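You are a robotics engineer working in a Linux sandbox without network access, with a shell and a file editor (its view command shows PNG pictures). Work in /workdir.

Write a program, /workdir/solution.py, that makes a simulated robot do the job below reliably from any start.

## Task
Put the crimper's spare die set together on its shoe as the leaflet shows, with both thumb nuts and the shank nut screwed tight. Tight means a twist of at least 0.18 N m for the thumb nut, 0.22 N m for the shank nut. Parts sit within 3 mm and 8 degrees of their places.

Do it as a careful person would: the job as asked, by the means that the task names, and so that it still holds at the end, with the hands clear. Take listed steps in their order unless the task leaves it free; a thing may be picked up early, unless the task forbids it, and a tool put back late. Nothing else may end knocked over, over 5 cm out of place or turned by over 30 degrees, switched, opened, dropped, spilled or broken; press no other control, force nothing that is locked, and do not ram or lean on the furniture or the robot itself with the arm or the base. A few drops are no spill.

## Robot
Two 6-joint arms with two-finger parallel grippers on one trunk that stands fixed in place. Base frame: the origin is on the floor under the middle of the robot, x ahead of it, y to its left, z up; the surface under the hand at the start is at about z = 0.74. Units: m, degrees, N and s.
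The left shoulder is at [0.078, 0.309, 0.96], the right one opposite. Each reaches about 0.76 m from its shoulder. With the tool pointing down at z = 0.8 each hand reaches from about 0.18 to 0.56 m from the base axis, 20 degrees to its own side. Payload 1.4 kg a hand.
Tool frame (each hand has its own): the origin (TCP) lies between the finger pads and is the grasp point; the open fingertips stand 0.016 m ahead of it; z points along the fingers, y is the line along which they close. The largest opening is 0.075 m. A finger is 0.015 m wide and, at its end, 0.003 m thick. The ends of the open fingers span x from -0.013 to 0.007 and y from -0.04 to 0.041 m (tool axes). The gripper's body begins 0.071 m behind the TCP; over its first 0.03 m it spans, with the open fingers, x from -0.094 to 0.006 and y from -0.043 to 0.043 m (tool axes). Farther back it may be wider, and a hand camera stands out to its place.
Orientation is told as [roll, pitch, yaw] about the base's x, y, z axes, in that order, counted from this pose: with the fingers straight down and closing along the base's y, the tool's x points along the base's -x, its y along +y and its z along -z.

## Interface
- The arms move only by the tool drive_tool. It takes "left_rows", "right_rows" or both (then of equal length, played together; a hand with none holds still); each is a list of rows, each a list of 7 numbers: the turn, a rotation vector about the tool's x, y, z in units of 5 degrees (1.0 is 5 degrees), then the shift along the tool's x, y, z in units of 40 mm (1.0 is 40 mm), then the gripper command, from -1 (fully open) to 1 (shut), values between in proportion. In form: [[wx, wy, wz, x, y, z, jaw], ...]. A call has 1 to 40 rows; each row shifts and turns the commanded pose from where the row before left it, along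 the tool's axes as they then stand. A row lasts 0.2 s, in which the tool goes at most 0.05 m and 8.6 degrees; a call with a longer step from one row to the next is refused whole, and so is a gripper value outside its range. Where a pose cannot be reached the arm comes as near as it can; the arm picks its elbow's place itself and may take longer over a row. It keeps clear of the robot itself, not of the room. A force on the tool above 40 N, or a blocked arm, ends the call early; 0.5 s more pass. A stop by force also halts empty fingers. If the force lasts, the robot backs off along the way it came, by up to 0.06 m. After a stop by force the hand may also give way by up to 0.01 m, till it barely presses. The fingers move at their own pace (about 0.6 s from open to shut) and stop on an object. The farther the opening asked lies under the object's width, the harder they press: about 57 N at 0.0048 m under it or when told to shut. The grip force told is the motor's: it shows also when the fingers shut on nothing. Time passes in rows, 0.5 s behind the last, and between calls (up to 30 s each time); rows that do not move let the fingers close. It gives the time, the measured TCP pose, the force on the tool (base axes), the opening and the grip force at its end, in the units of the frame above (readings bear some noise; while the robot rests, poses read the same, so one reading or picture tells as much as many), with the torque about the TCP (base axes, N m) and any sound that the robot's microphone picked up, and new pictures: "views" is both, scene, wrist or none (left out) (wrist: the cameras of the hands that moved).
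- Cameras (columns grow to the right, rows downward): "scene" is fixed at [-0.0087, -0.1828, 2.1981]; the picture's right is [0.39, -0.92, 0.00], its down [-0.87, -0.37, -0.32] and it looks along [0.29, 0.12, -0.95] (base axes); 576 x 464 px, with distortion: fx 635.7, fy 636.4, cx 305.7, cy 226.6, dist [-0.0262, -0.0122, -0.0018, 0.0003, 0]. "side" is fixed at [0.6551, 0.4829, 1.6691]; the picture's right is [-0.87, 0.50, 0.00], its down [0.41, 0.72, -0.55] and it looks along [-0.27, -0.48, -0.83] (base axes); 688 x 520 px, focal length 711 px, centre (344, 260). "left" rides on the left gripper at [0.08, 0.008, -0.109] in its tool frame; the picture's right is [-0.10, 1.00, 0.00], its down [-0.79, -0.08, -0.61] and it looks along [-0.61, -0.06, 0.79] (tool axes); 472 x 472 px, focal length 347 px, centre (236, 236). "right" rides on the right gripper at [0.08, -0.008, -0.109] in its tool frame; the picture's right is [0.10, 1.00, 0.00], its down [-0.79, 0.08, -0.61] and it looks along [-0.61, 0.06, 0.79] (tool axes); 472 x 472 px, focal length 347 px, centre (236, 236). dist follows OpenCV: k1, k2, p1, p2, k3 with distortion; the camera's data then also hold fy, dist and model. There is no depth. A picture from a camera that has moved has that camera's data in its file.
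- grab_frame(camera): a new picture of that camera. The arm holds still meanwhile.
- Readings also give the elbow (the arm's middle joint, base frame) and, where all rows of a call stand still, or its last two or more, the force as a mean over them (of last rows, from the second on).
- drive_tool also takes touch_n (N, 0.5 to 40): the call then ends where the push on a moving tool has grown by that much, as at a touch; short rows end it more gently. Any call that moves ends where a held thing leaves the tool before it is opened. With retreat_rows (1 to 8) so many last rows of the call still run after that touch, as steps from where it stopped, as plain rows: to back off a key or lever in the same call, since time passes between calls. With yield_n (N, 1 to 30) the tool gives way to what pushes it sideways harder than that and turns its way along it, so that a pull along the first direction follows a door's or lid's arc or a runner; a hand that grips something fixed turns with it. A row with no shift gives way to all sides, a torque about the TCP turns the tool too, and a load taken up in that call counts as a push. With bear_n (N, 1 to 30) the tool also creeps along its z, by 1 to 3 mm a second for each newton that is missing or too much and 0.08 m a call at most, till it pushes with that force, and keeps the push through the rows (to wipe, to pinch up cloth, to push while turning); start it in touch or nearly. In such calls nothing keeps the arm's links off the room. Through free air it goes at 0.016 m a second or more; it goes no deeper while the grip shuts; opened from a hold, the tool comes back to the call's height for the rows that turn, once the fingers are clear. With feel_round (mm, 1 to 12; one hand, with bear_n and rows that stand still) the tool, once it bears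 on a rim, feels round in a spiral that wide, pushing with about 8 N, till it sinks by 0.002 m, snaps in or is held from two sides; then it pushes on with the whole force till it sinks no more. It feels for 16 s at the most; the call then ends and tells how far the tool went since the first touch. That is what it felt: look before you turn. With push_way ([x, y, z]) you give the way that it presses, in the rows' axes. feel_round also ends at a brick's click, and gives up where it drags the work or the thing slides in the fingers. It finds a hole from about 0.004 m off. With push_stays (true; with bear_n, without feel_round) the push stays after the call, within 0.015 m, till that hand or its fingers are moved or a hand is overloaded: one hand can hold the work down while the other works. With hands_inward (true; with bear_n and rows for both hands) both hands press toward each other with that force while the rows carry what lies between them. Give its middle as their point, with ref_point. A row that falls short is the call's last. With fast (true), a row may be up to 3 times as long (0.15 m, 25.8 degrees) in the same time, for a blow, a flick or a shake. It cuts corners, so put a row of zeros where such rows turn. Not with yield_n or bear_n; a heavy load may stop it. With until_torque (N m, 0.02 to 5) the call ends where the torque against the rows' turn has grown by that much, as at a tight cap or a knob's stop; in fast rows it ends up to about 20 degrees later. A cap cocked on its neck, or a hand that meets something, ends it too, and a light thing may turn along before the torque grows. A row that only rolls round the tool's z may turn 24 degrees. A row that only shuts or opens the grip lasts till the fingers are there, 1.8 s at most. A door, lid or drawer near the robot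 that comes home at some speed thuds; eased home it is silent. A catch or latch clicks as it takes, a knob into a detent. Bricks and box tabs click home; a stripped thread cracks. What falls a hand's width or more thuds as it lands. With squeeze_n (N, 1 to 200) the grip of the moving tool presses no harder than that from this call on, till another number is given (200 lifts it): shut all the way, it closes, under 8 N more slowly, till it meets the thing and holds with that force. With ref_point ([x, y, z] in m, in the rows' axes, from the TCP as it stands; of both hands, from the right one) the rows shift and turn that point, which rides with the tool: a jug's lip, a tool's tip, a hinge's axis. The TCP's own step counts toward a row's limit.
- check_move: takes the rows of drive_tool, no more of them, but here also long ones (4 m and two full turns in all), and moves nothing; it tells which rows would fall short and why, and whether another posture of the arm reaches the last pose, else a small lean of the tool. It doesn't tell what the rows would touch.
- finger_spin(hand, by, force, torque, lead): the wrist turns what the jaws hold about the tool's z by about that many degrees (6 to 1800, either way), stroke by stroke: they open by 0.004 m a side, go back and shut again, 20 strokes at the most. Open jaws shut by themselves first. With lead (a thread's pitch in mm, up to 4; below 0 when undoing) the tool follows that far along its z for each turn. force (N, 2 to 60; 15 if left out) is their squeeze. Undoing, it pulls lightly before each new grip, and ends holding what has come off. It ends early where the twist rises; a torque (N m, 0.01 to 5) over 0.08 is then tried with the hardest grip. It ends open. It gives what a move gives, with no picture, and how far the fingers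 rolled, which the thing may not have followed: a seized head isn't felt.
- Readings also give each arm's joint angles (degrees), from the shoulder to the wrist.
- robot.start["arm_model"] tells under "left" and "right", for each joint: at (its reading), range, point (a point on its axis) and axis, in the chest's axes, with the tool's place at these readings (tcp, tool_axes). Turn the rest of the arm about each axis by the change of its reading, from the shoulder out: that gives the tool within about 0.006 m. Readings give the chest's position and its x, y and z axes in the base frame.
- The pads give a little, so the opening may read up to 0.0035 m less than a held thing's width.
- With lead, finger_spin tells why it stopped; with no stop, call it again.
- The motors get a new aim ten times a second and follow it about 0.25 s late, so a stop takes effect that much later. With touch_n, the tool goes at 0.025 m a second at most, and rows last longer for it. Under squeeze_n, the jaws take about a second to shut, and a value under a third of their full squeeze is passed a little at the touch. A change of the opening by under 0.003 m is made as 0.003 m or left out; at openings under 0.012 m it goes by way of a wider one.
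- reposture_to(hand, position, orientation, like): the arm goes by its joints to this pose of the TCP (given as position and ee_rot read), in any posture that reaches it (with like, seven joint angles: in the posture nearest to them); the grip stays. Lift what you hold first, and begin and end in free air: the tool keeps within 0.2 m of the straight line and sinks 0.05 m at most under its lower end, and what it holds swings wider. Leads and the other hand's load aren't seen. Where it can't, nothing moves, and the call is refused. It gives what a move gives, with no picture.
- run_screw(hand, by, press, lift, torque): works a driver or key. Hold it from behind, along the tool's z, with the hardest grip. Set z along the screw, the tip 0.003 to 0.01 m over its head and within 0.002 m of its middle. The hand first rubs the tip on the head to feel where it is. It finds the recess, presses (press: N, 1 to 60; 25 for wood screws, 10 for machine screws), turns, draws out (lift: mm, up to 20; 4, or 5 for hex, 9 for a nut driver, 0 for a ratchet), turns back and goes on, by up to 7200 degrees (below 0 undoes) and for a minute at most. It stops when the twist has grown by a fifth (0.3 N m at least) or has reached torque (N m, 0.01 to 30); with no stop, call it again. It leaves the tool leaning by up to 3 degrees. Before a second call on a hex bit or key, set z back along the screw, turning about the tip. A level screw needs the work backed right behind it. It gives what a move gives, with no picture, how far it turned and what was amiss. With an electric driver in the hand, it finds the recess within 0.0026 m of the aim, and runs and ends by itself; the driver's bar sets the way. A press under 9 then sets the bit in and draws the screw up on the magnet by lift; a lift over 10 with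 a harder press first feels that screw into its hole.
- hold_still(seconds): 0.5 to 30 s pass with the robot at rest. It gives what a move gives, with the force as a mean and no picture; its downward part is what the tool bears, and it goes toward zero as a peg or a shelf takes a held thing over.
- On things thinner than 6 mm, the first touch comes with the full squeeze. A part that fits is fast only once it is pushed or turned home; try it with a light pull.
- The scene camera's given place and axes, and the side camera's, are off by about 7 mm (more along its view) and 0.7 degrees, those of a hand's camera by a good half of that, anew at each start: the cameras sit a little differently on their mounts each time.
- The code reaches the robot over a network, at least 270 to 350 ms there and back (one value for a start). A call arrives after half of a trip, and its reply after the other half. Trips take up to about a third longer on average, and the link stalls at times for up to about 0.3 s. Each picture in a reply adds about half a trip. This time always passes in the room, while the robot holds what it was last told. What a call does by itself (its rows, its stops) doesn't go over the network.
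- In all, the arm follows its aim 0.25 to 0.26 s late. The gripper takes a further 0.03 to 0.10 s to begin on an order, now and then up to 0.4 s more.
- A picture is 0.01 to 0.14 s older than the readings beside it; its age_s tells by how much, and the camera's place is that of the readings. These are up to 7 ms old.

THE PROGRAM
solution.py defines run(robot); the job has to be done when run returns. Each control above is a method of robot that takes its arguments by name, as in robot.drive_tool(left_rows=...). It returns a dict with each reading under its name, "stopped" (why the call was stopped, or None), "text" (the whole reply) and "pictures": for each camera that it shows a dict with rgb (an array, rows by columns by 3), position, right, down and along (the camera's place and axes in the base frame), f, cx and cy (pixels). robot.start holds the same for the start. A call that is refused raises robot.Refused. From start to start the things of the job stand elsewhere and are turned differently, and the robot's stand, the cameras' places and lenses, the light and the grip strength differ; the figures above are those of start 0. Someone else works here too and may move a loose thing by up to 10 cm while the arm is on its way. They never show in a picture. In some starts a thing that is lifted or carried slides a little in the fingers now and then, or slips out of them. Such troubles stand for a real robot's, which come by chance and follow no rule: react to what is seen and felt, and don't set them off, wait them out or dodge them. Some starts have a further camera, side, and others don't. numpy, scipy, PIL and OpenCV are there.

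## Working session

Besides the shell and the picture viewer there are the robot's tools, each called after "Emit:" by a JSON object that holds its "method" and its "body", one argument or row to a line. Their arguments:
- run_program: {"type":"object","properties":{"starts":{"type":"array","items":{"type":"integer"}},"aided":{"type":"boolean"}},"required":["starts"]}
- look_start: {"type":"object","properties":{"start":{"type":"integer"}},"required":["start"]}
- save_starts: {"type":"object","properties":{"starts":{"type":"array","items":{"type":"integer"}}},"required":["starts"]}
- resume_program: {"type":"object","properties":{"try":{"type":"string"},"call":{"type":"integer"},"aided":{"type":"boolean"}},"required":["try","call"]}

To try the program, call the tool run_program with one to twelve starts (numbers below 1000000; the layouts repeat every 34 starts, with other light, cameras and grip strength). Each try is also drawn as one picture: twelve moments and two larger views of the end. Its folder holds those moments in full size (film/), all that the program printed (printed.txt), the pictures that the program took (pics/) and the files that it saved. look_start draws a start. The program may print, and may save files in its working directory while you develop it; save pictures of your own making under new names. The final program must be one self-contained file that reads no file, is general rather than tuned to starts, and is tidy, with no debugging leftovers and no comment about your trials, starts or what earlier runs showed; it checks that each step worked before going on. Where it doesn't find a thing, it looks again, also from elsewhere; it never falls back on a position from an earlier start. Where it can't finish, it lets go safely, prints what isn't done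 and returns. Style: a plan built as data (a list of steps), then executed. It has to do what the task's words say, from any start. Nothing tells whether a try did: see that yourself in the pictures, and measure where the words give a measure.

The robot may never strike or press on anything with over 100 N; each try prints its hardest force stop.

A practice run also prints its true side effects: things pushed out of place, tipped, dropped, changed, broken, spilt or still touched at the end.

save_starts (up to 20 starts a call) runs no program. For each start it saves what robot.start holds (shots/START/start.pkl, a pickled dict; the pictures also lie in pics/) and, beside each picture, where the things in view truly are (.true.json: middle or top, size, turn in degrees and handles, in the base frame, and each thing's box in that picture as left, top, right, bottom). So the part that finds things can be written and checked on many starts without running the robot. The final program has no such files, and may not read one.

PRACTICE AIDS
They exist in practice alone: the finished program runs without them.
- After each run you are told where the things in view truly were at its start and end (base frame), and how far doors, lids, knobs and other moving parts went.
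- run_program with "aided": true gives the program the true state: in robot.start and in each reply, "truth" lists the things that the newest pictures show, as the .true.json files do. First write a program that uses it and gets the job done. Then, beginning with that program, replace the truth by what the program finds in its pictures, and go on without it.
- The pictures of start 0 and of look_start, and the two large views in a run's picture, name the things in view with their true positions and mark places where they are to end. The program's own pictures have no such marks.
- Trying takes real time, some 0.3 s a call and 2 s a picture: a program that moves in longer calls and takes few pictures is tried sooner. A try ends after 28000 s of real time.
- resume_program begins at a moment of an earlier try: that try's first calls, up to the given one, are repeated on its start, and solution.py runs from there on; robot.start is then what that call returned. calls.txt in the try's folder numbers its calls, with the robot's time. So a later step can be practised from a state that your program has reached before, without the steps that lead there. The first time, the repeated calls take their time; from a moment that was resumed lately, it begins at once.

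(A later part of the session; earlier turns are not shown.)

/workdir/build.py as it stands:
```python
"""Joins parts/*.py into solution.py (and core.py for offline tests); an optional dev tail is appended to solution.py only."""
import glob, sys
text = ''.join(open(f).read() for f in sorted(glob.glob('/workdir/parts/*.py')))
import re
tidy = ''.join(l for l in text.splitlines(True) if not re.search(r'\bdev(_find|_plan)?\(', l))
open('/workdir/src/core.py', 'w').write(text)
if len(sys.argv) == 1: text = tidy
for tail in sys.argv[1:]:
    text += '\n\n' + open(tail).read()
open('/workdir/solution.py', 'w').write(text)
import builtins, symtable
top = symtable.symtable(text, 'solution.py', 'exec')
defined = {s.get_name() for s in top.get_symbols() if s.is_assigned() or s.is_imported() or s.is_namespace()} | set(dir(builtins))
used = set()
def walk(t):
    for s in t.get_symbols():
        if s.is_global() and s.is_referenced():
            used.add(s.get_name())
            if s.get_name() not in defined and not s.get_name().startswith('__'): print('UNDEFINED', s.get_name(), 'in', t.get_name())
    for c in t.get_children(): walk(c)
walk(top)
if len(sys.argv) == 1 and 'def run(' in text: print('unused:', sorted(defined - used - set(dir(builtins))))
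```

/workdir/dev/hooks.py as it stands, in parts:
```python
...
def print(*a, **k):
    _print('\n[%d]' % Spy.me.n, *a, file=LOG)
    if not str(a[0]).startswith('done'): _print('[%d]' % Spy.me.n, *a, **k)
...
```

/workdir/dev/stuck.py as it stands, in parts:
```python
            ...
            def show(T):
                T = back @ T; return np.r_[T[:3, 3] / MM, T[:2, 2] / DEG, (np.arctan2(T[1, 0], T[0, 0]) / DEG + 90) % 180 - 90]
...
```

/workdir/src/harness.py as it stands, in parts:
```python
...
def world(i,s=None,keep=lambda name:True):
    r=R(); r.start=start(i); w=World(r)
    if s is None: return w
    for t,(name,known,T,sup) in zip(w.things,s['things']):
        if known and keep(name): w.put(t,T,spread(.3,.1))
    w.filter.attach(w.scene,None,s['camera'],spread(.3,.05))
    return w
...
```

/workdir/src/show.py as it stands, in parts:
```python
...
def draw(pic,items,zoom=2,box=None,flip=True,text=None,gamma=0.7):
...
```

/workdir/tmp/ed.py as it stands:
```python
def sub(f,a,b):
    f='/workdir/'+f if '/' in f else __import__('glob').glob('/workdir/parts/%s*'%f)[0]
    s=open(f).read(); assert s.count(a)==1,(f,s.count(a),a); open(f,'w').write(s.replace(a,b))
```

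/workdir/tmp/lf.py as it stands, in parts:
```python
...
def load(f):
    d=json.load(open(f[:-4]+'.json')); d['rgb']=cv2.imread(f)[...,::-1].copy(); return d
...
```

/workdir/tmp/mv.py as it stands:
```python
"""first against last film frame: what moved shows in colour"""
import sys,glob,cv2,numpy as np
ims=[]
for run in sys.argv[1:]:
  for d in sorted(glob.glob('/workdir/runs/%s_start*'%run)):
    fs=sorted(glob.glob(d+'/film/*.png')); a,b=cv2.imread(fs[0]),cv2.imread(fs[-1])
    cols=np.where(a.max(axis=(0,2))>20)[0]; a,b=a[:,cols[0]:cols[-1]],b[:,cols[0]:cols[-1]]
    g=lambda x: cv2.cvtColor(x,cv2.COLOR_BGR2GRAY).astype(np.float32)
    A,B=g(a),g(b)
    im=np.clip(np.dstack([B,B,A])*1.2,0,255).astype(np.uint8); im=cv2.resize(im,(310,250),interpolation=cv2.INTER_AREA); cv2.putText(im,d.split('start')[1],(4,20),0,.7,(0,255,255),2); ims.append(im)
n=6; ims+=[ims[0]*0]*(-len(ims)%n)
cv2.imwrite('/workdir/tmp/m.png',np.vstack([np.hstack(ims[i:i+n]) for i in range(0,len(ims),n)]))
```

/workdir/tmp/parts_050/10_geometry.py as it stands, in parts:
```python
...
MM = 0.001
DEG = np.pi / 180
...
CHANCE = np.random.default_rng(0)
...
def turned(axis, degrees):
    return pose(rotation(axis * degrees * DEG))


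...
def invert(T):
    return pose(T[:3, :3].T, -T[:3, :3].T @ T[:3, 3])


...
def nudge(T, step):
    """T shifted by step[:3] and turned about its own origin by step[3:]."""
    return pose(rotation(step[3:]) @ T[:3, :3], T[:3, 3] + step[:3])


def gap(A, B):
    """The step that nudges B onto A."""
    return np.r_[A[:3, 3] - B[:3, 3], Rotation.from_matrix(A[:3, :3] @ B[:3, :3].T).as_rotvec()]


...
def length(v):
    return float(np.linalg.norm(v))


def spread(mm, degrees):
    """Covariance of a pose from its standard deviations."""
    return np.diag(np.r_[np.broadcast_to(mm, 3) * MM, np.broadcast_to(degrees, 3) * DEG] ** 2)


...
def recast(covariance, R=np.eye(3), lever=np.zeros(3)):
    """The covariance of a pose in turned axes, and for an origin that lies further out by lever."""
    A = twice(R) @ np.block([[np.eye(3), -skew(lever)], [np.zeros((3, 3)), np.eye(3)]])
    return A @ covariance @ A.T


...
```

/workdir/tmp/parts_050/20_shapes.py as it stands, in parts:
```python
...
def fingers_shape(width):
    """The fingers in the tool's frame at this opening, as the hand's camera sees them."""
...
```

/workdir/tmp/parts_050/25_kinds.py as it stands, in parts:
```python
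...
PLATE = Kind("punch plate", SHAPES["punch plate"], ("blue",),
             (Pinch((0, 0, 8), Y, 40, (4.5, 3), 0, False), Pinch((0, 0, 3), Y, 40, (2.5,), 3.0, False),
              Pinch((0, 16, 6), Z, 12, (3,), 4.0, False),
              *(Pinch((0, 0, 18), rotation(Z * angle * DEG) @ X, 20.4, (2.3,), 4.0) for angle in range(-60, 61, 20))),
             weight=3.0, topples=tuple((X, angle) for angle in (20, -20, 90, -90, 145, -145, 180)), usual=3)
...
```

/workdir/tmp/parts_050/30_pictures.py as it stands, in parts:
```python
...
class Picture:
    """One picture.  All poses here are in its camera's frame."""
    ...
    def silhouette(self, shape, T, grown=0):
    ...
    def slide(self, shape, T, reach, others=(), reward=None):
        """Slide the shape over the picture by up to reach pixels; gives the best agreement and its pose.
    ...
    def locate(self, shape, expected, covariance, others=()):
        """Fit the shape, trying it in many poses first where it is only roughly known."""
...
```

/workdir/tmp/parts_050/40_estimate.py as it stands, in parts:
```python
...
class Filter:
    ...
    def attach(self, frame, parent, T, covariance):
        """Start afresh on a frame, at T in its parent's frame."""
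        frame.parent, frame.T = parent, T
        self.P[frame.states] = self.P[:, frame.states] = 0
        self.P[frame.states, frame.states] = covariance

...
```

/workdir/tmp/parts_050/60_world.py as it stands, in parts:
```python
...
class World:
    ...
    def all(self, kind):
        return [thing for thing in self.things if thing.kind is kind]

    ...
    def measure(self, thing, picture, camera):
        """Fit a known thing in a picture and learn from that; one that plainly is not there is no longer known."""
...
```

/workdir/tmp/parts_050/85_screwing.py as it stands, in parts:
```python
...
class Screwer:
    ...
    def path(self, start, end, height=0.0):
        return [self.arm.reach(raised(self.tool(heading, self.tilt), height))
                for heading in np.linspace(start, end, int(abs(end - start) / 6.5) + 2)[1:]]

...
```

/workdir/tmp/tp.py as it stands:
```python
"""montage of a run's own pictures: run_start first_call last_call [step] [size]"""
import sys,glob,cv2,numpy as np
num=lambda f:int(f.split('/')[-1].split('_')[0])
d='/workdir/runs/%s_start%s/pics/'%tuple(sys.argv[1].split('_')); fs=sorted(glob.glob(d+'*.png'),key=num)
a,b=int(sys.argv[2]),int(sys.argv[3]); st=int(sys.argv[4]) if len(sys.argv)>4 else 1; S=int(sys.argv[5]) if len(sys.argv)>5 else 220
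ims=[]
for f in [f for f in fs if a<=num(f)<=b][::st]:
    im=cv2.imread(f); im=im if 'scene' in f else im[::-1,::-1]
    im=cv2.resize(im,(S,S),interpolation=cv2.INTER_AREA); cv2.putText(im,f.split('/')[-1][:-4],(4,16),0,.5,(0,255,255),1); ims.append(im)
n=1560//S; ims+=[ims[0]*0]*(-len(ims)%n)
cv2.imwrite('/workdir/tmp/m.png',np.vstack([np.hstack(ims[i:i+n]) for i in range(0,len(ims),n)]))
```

View /workdir/tmp/m.png

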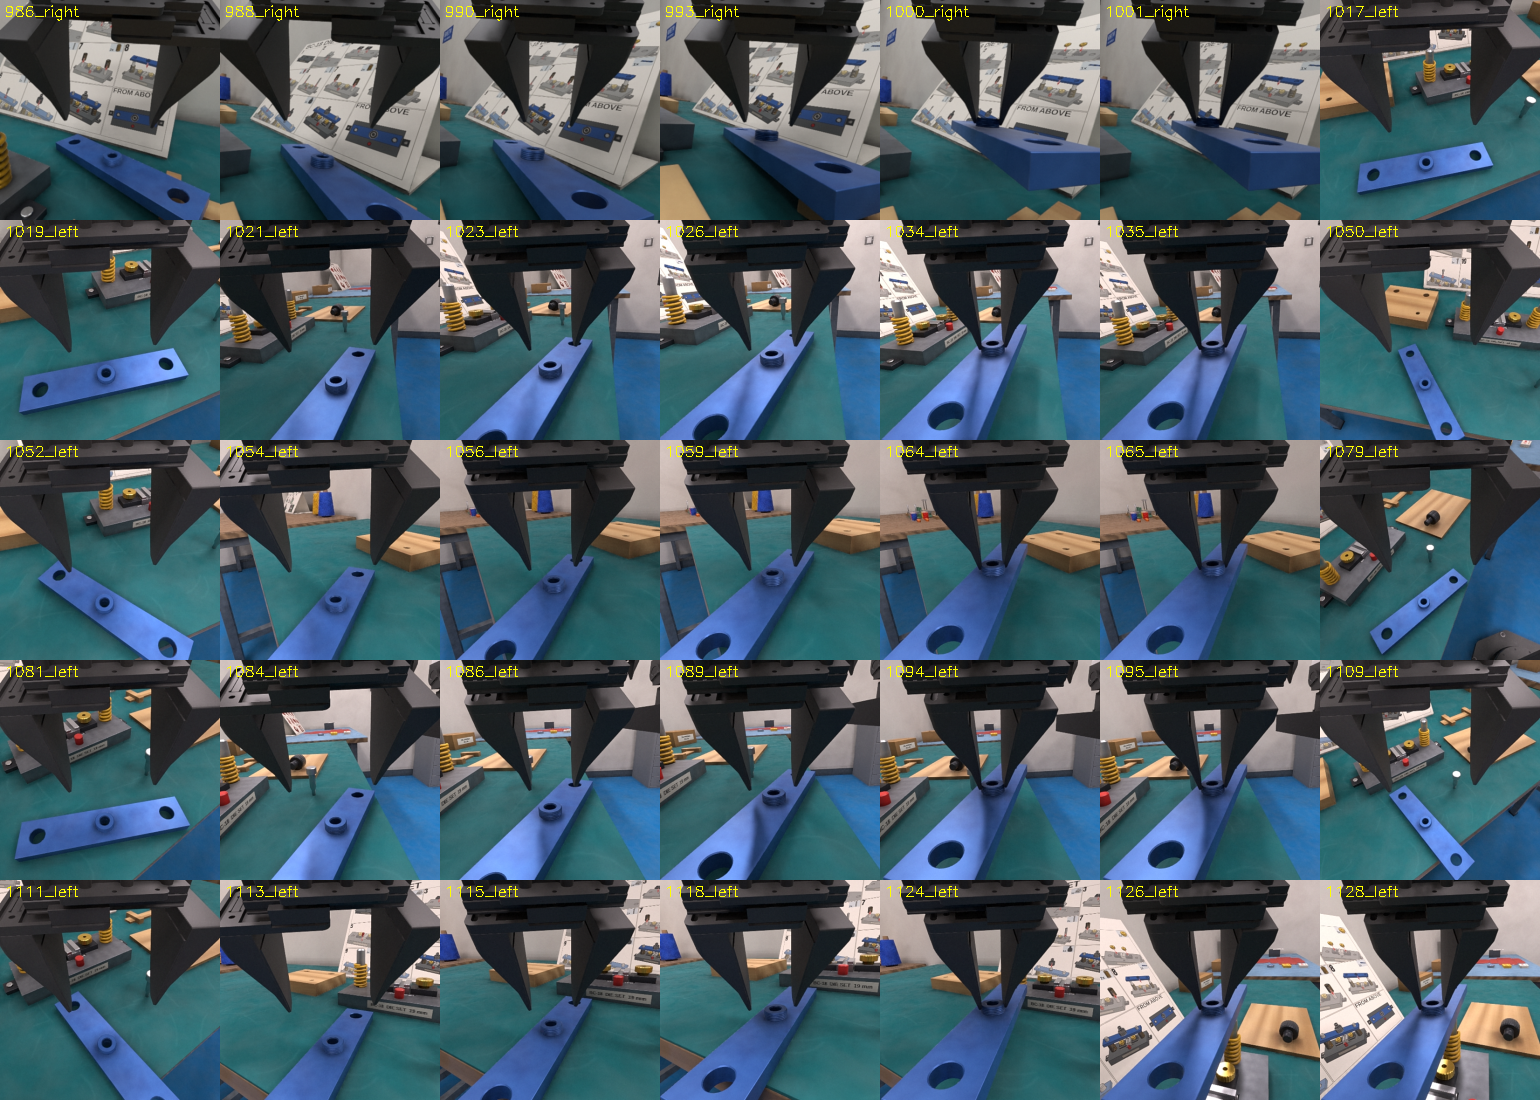

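```bash
cd /workdir && cat > tmp/b386.py <<'E'
import os; os.environ['OMP_NUM_THREADS']=os.environ['OPENBLAS_NUM_THREADS']='1'
import sys; sys.path.insert(0,'/workdir/src')
from harness import *
import json,pickle
from PIL import Image
d='runs/050_start386/pics/'
def shot(n):
    j=json.load(open(d+n+'.json')); j['rgb']=np.array(Image.open(d+n+'.png').convert('RGB')); return j
S=runs.load('048_374'); mounts={s['side']:s['mount'] for s in S.values() if s['side']!='scene'}
ims=[]
for n in ['1000_right','1034_left','1064_left','1094_left','1124_left']:
    p=Picture(shot(n)); side=n.split('_')[1]; M=mounts[side]
    m=p.locate(fingers_shape(0.0195),invert(M),spread(4,1)); M=invert(m.T)
    p.free=~p.silhouette(fingers_shape(0.0195),invert(M),2)
    c=[]
    for g in PLATE.grips:
        if g.pinch.width!=20.4: continue
        for turn in (0,):
            T=invert(M)@invert(g.T); 
            if T[2,3]>0: c.append((p.slide(PLATE.shape,T,12)[0],g))
    c.sort(key=lambda e:-e[0])
    ms=[(p.locate(PLATE.shape,invert(M)@invert(g.T),spread(3,5)),g) for _,g in c[:12]]
    m,g=max(ms,key=lambda e:e[0].support*e[0].count**.5)
    step=gap(M@m.T,invert(g.T))
    print(n,'support %.2f count %d'%(m.support,m.count),'axis',np.round(g.pinch.axis,2),'off mm',np.round(step[:3]*1000,1),'deg (part axes)',np.round(g.T[:3,:3]@step[3:]/DEG,1),'z in tool',np.round((M@m.T)[:3,2],2))
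    ims.append(show.draw(p,[(PLATE.shape,m.T,(0,255,0),[])],1,flip=True,text=n))
ims.append(ims[0]*0)
cv2.imwrite('tmp/m.png',np.vstack([np.hstack(ims[:3]),np.hstack(ims[3:])])[...,::-1])
E
timeout 500 python tmp/b386.py; grep -l "punch plate has slipped" runs/0[3-5]*/printed.txt
```

```text
1000_right support 0.64 count 257 axis [0.5  0.87 0.  ] off mm [-1.  -0.2 -1. ] deg (part axes) [ 0.3 -0.6 -6.8] z in tool [-0.81 -0.01 -0.58]
1034_left support 0.78 count 309 axis [ 0.5  -0.87  0.  ] off mm [ 0.7 -0.3  0.8] deg (part axes) [ 4.6 -9.   6.6] z in tool [-0.58  0.   -0.82]
1064_left support 0.64 count 306 axis [ 0.5  -0.87  0.  ] off mm [ 2.3 -0.1 -1.7] deg (part axes) [ 4.3 -8.   6.4] z in tool [-0.56  0.   -0.83]
1094_left support 0.80 count 309 axis [ 0.5  -0.87  0.  ] off mm [ 2.3 -0.5  2.5] deg (part axes) [ 2.5 -3.9  6. ] z in tool [-0.57  0.01 -0.82]
1124_left support 0.77 count 310 axis [ 0.5  -0.87  0.  ] off mm [ 4.1 -0.4  0.9] deg (part axes) [ 4.5 -8.9  6.4] z in tool [-0.57  0.   -0.82]
runs/033_start114/printed.txt
runs/036_start180/printed.txt
runs/040_start216/printed.txt
runs/044_start350/printed.txt
runs/044_start352/printed.txt
runs/044_start360/printed.txt
runs/045_start350/printed.txt
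runs/048_start384/printed.txt
runs/050_start386/printed.txt
```

View /workdir/tmp/m.png

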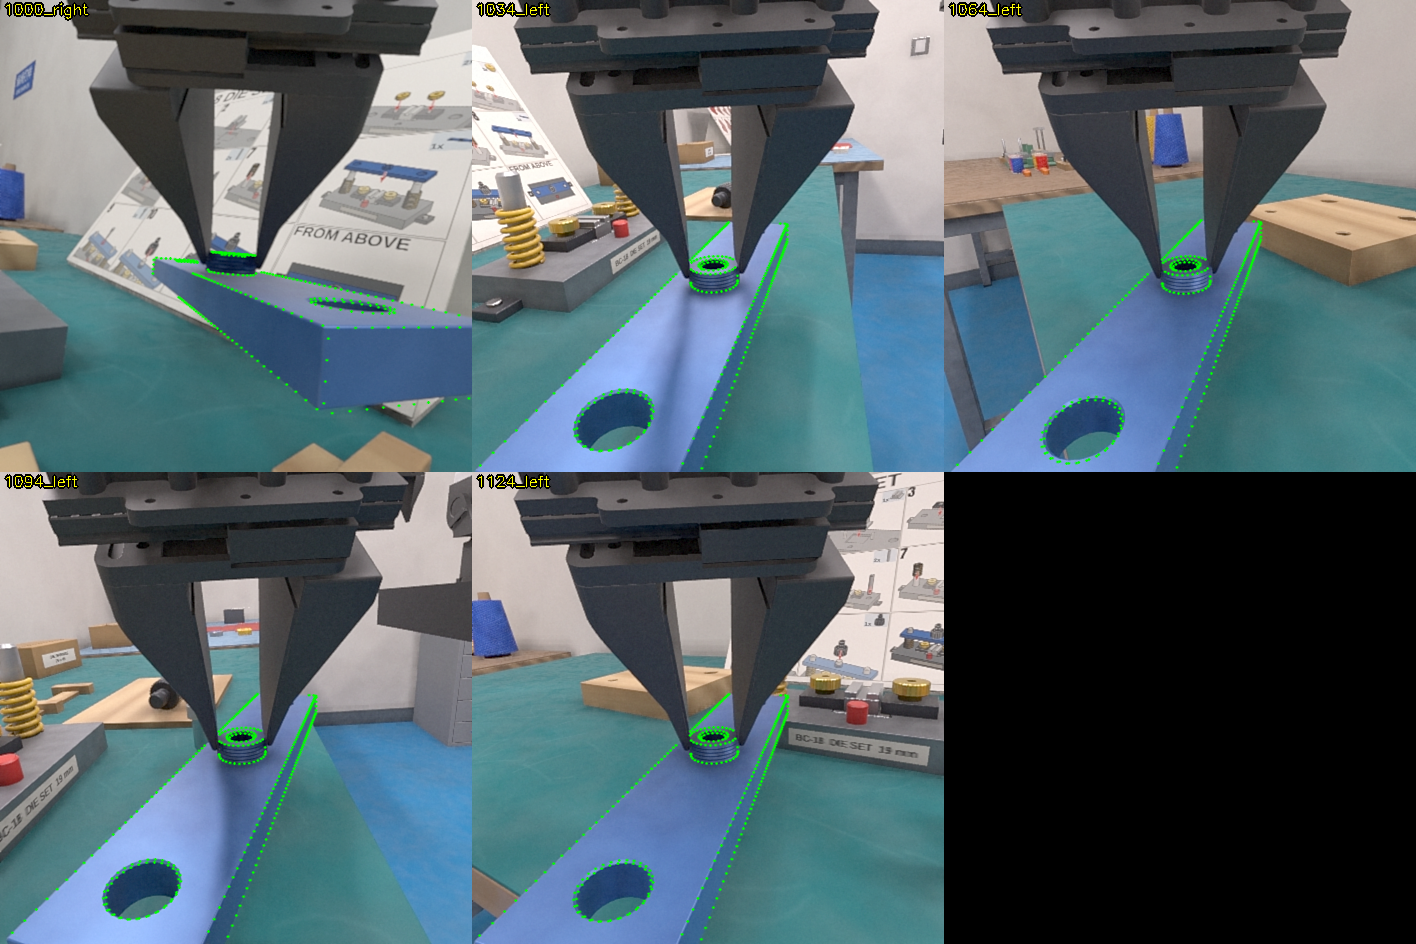

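```bash
cd /workdir && cat >> tmp/b386.py <<'E'
print('--- measure with the planned grip as prior')
for n in ['1000_right','1001_right','1034_left','1035_left','1064_left','1065_left','1094_left','1095_left','1124_left']:
    p=Picture(shot(n)); side=n.split('_')[1]; M=mounts[side]
    m=p.locate(fingers_shape(0.0195),invert(M),spread(4,1)); M=invert(m.T)
    p.free=~p.silhouette(fingers_shape(0.0195),invert(M),2)
    c=sorted(((p.slide(PLATE.shape,invert(M)@invert(g.T),12)[0],g) for g in PLATE.grips if g.pinch.width==20.4),key=lambda e:-e[0])
    m,g=max([(p.locate(PLATE.shape,invert(M)@invert(g.T),spread(3,5)),g) for _,g in c[:12]],key=lambda e:e[0].support*e[0].count**.5)
    true=M@m.T; twist=(g.T[:3,:3]@gap(true,invert(g.T))[3:]/DEG)[2]
    out=[]
    for extra in (0,3,5):
        ok=0
        for k in range(6):
            w=world(386,next(s for s in S.values() if s['side']==side)); arm=next(a for a in w.arms if a.side==side); part=w.all(PLATE)[0]
            for t in w.things: t.known=False
            w.filter.attach(arm.camera,arm.joints,M,spread(.3,.1))
            T=nudge(true@turned(Z,-twist),CHANCE.normal(size=6)*np.r_[.8,.3,.8,0,0,0]*MM+np.r_[0,0,0,0,CHANCE.normal()*DEG,0]); R=T[:3,:3]; centre=np.array([0,0,18])*MM
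            w.filter.attach(part,arm.joints,T,recast(spread((0.8,0.3,0.8),(0.7,1,0.7))+recast(spread(0,(0,0,extra)),R),lever=-R@centre)); arm.held=part; part.known=True; part.match=None
            w.measure(part,p,arm.camera)
            ok+=bool(part.match) and length(gap(part.T,true)[3:])<1.5*DEG
        out.append(ok)
    print(n,'twist %.1f'%twist,'ok of 6 with extra 0/3/5:',out)
E
timeout 550 python tmp/b386.py | sed -n '/---/,$p'; python tmp/tp.py 050_386 225 545 1
```

```text
--- measure with the planned grip as prior
1000_right twist -6.1 ok of 6 with extra 0/3/5: [0, 3, 6]
1001_right twist -7.1 ok of 6 with extra 0/3/5: [0, 6, 6]
1034_left twist 6.6 ok of 6 with extra 0/3/5: [2, 6, 6]
1035_left twist 6.6 ok of 6 with extra 0/3/5: [0, 6, 6]
1064_left twist 6.5 ok of 6 with extra 0/3/5: [3, 6, 6]
1065_left twist 6.6 ok of 6 with extra 0/3/5: [3, 6, 6]
1094_left twist 5.9 ok of 6 with extra 0/3/5: [3, 6, 6]
1095_left twist 5.9 ok of 6 with extra 0/3/5: [2, 6, 6]
1124_left twist 6.3 ok of 6 with extra 0/3/5: [2, 6, 6]
```

View /workdir/tmp/m.png

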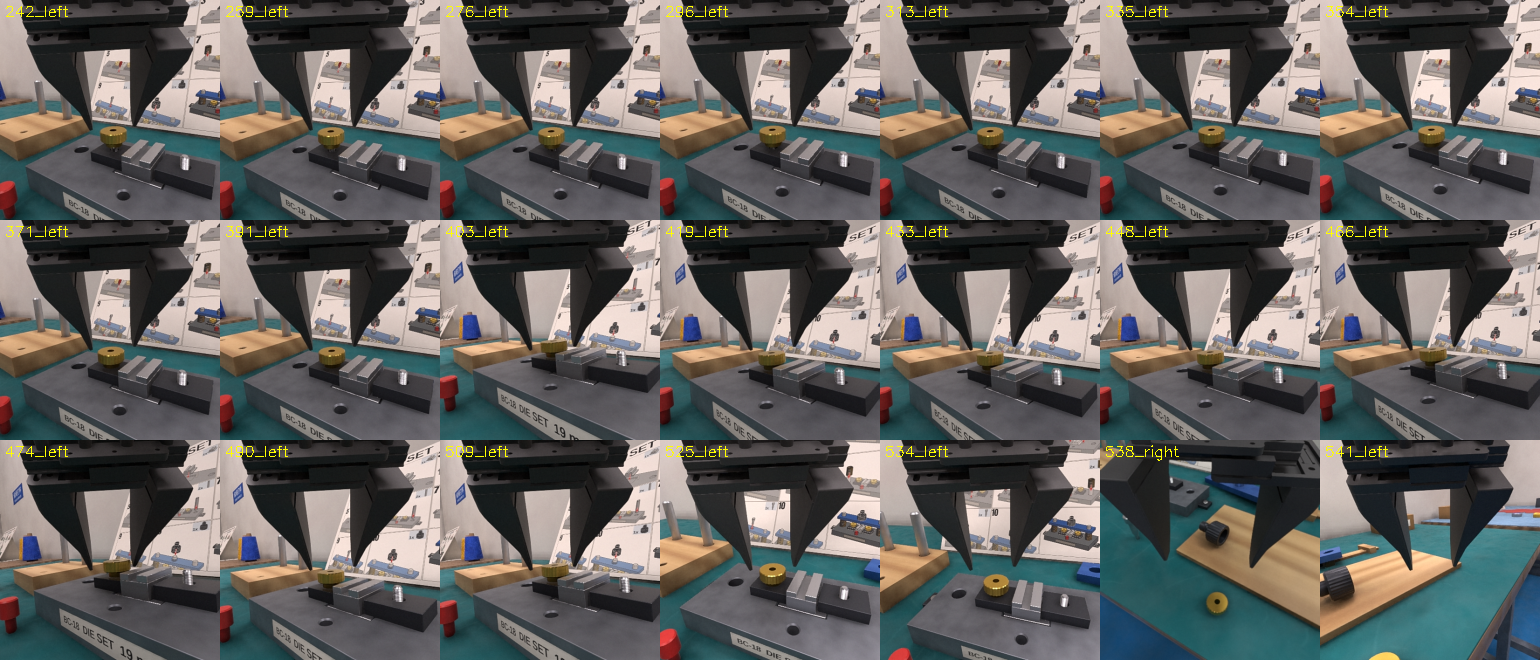

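```bash
cd /workdir && python - <<'E'
import sys; sys.path.insert(0,'tmp')
from ed import sub
sub('80','''        """Shut the fingers on a part, which squares it up between them."""''','''        """Shut the fingers on a part, which squares it up between them; one taken by a round boss may swivel."""''')
sub('80','''        self.world.filter.attach(part, arm.joints, T, recast(spread((0.8, 0.3, 0.8), (0.7, 1, 0.7)), lever=-R @ centre))
''','''        swivel = 5 if pinch.round and not part.kind.round else 0
        doubt = spread((0.8, 0.3, 0.8), (0.7, 1, 0.7)) + recast(spread(0, (0, 0, swivel)), R)
        self.world.filter.attach(part, arm.joints, T, recast(doubt, lever=-R @ centre))
''')
E
python tmp/tp.py 050_394 690 900 1 195
```

```text
(no output)
```

View /workdir/tmp/m.png

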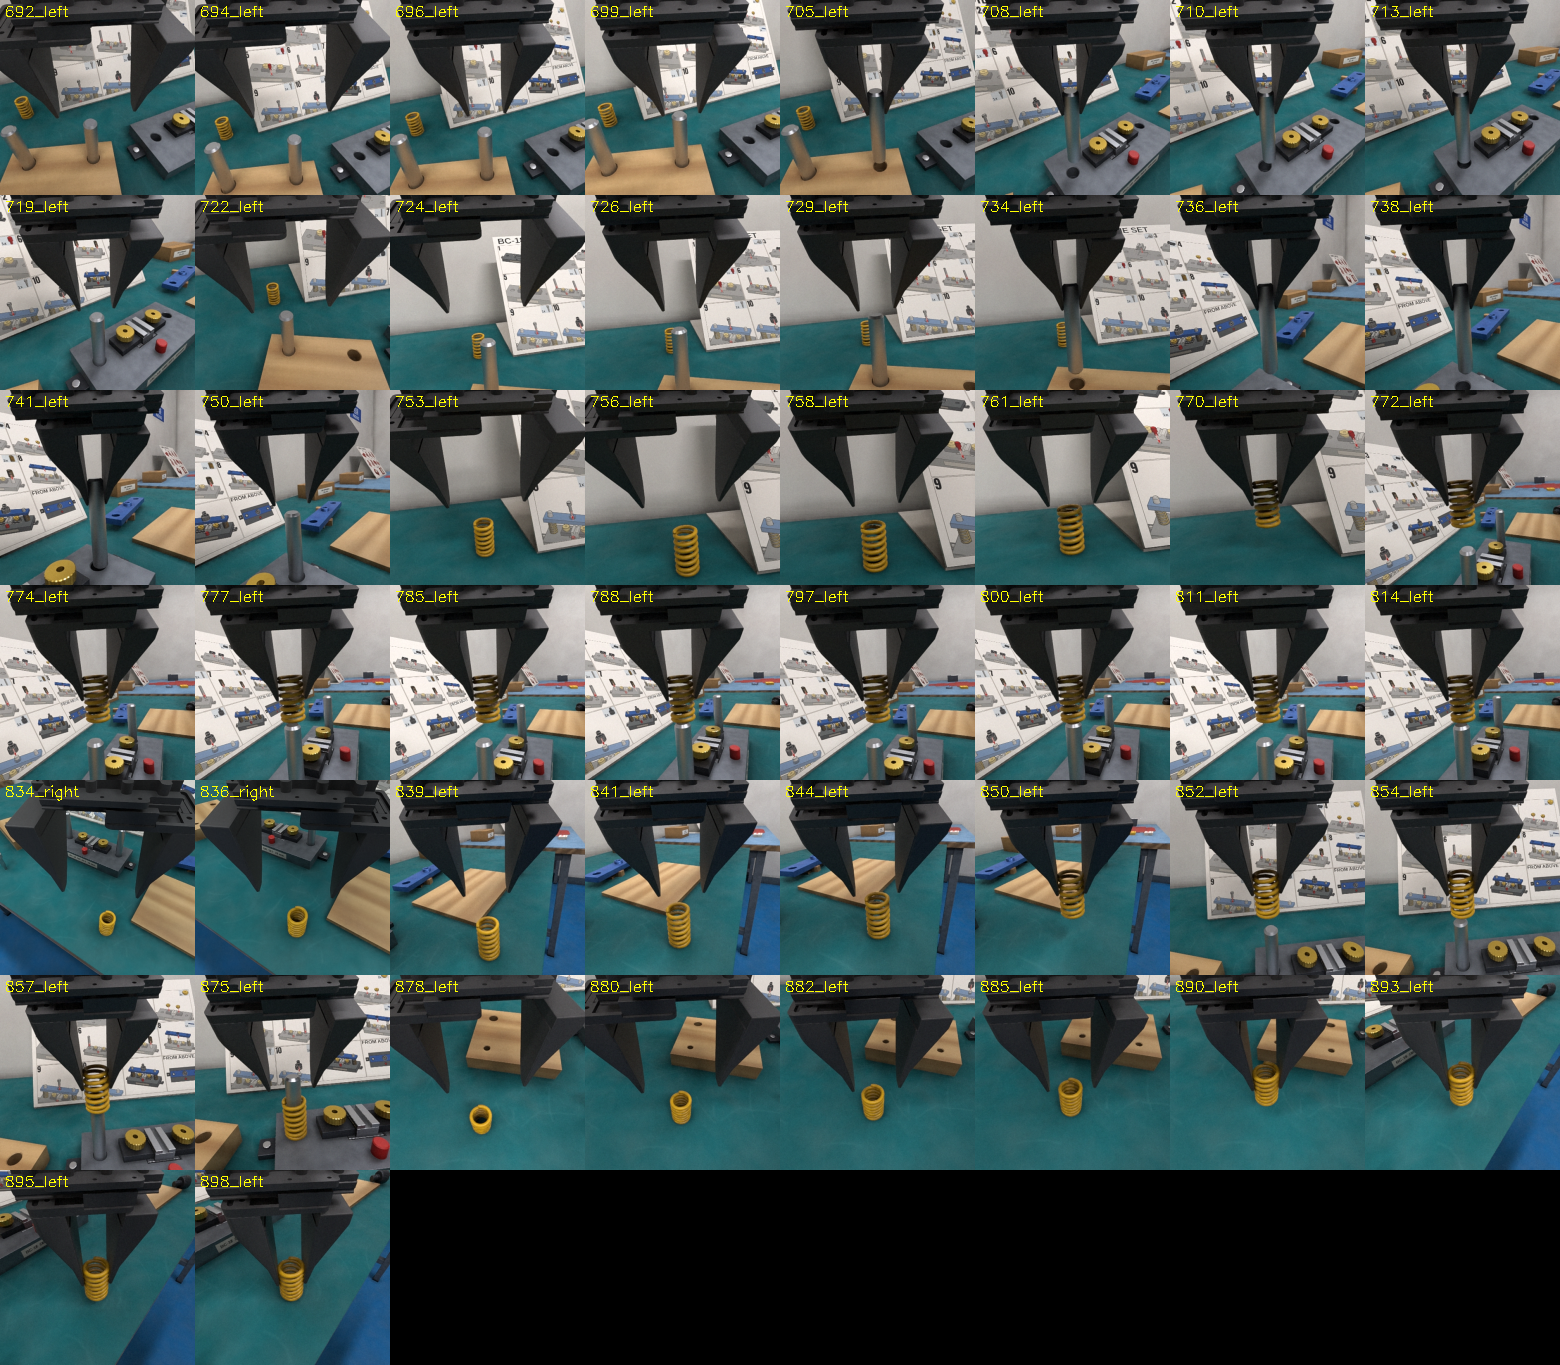

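```bash
cd /workdir && python build.py && awk 'length>120' solution.py; python tmp/mv.py 050
```

```text
unused: ['run']
```

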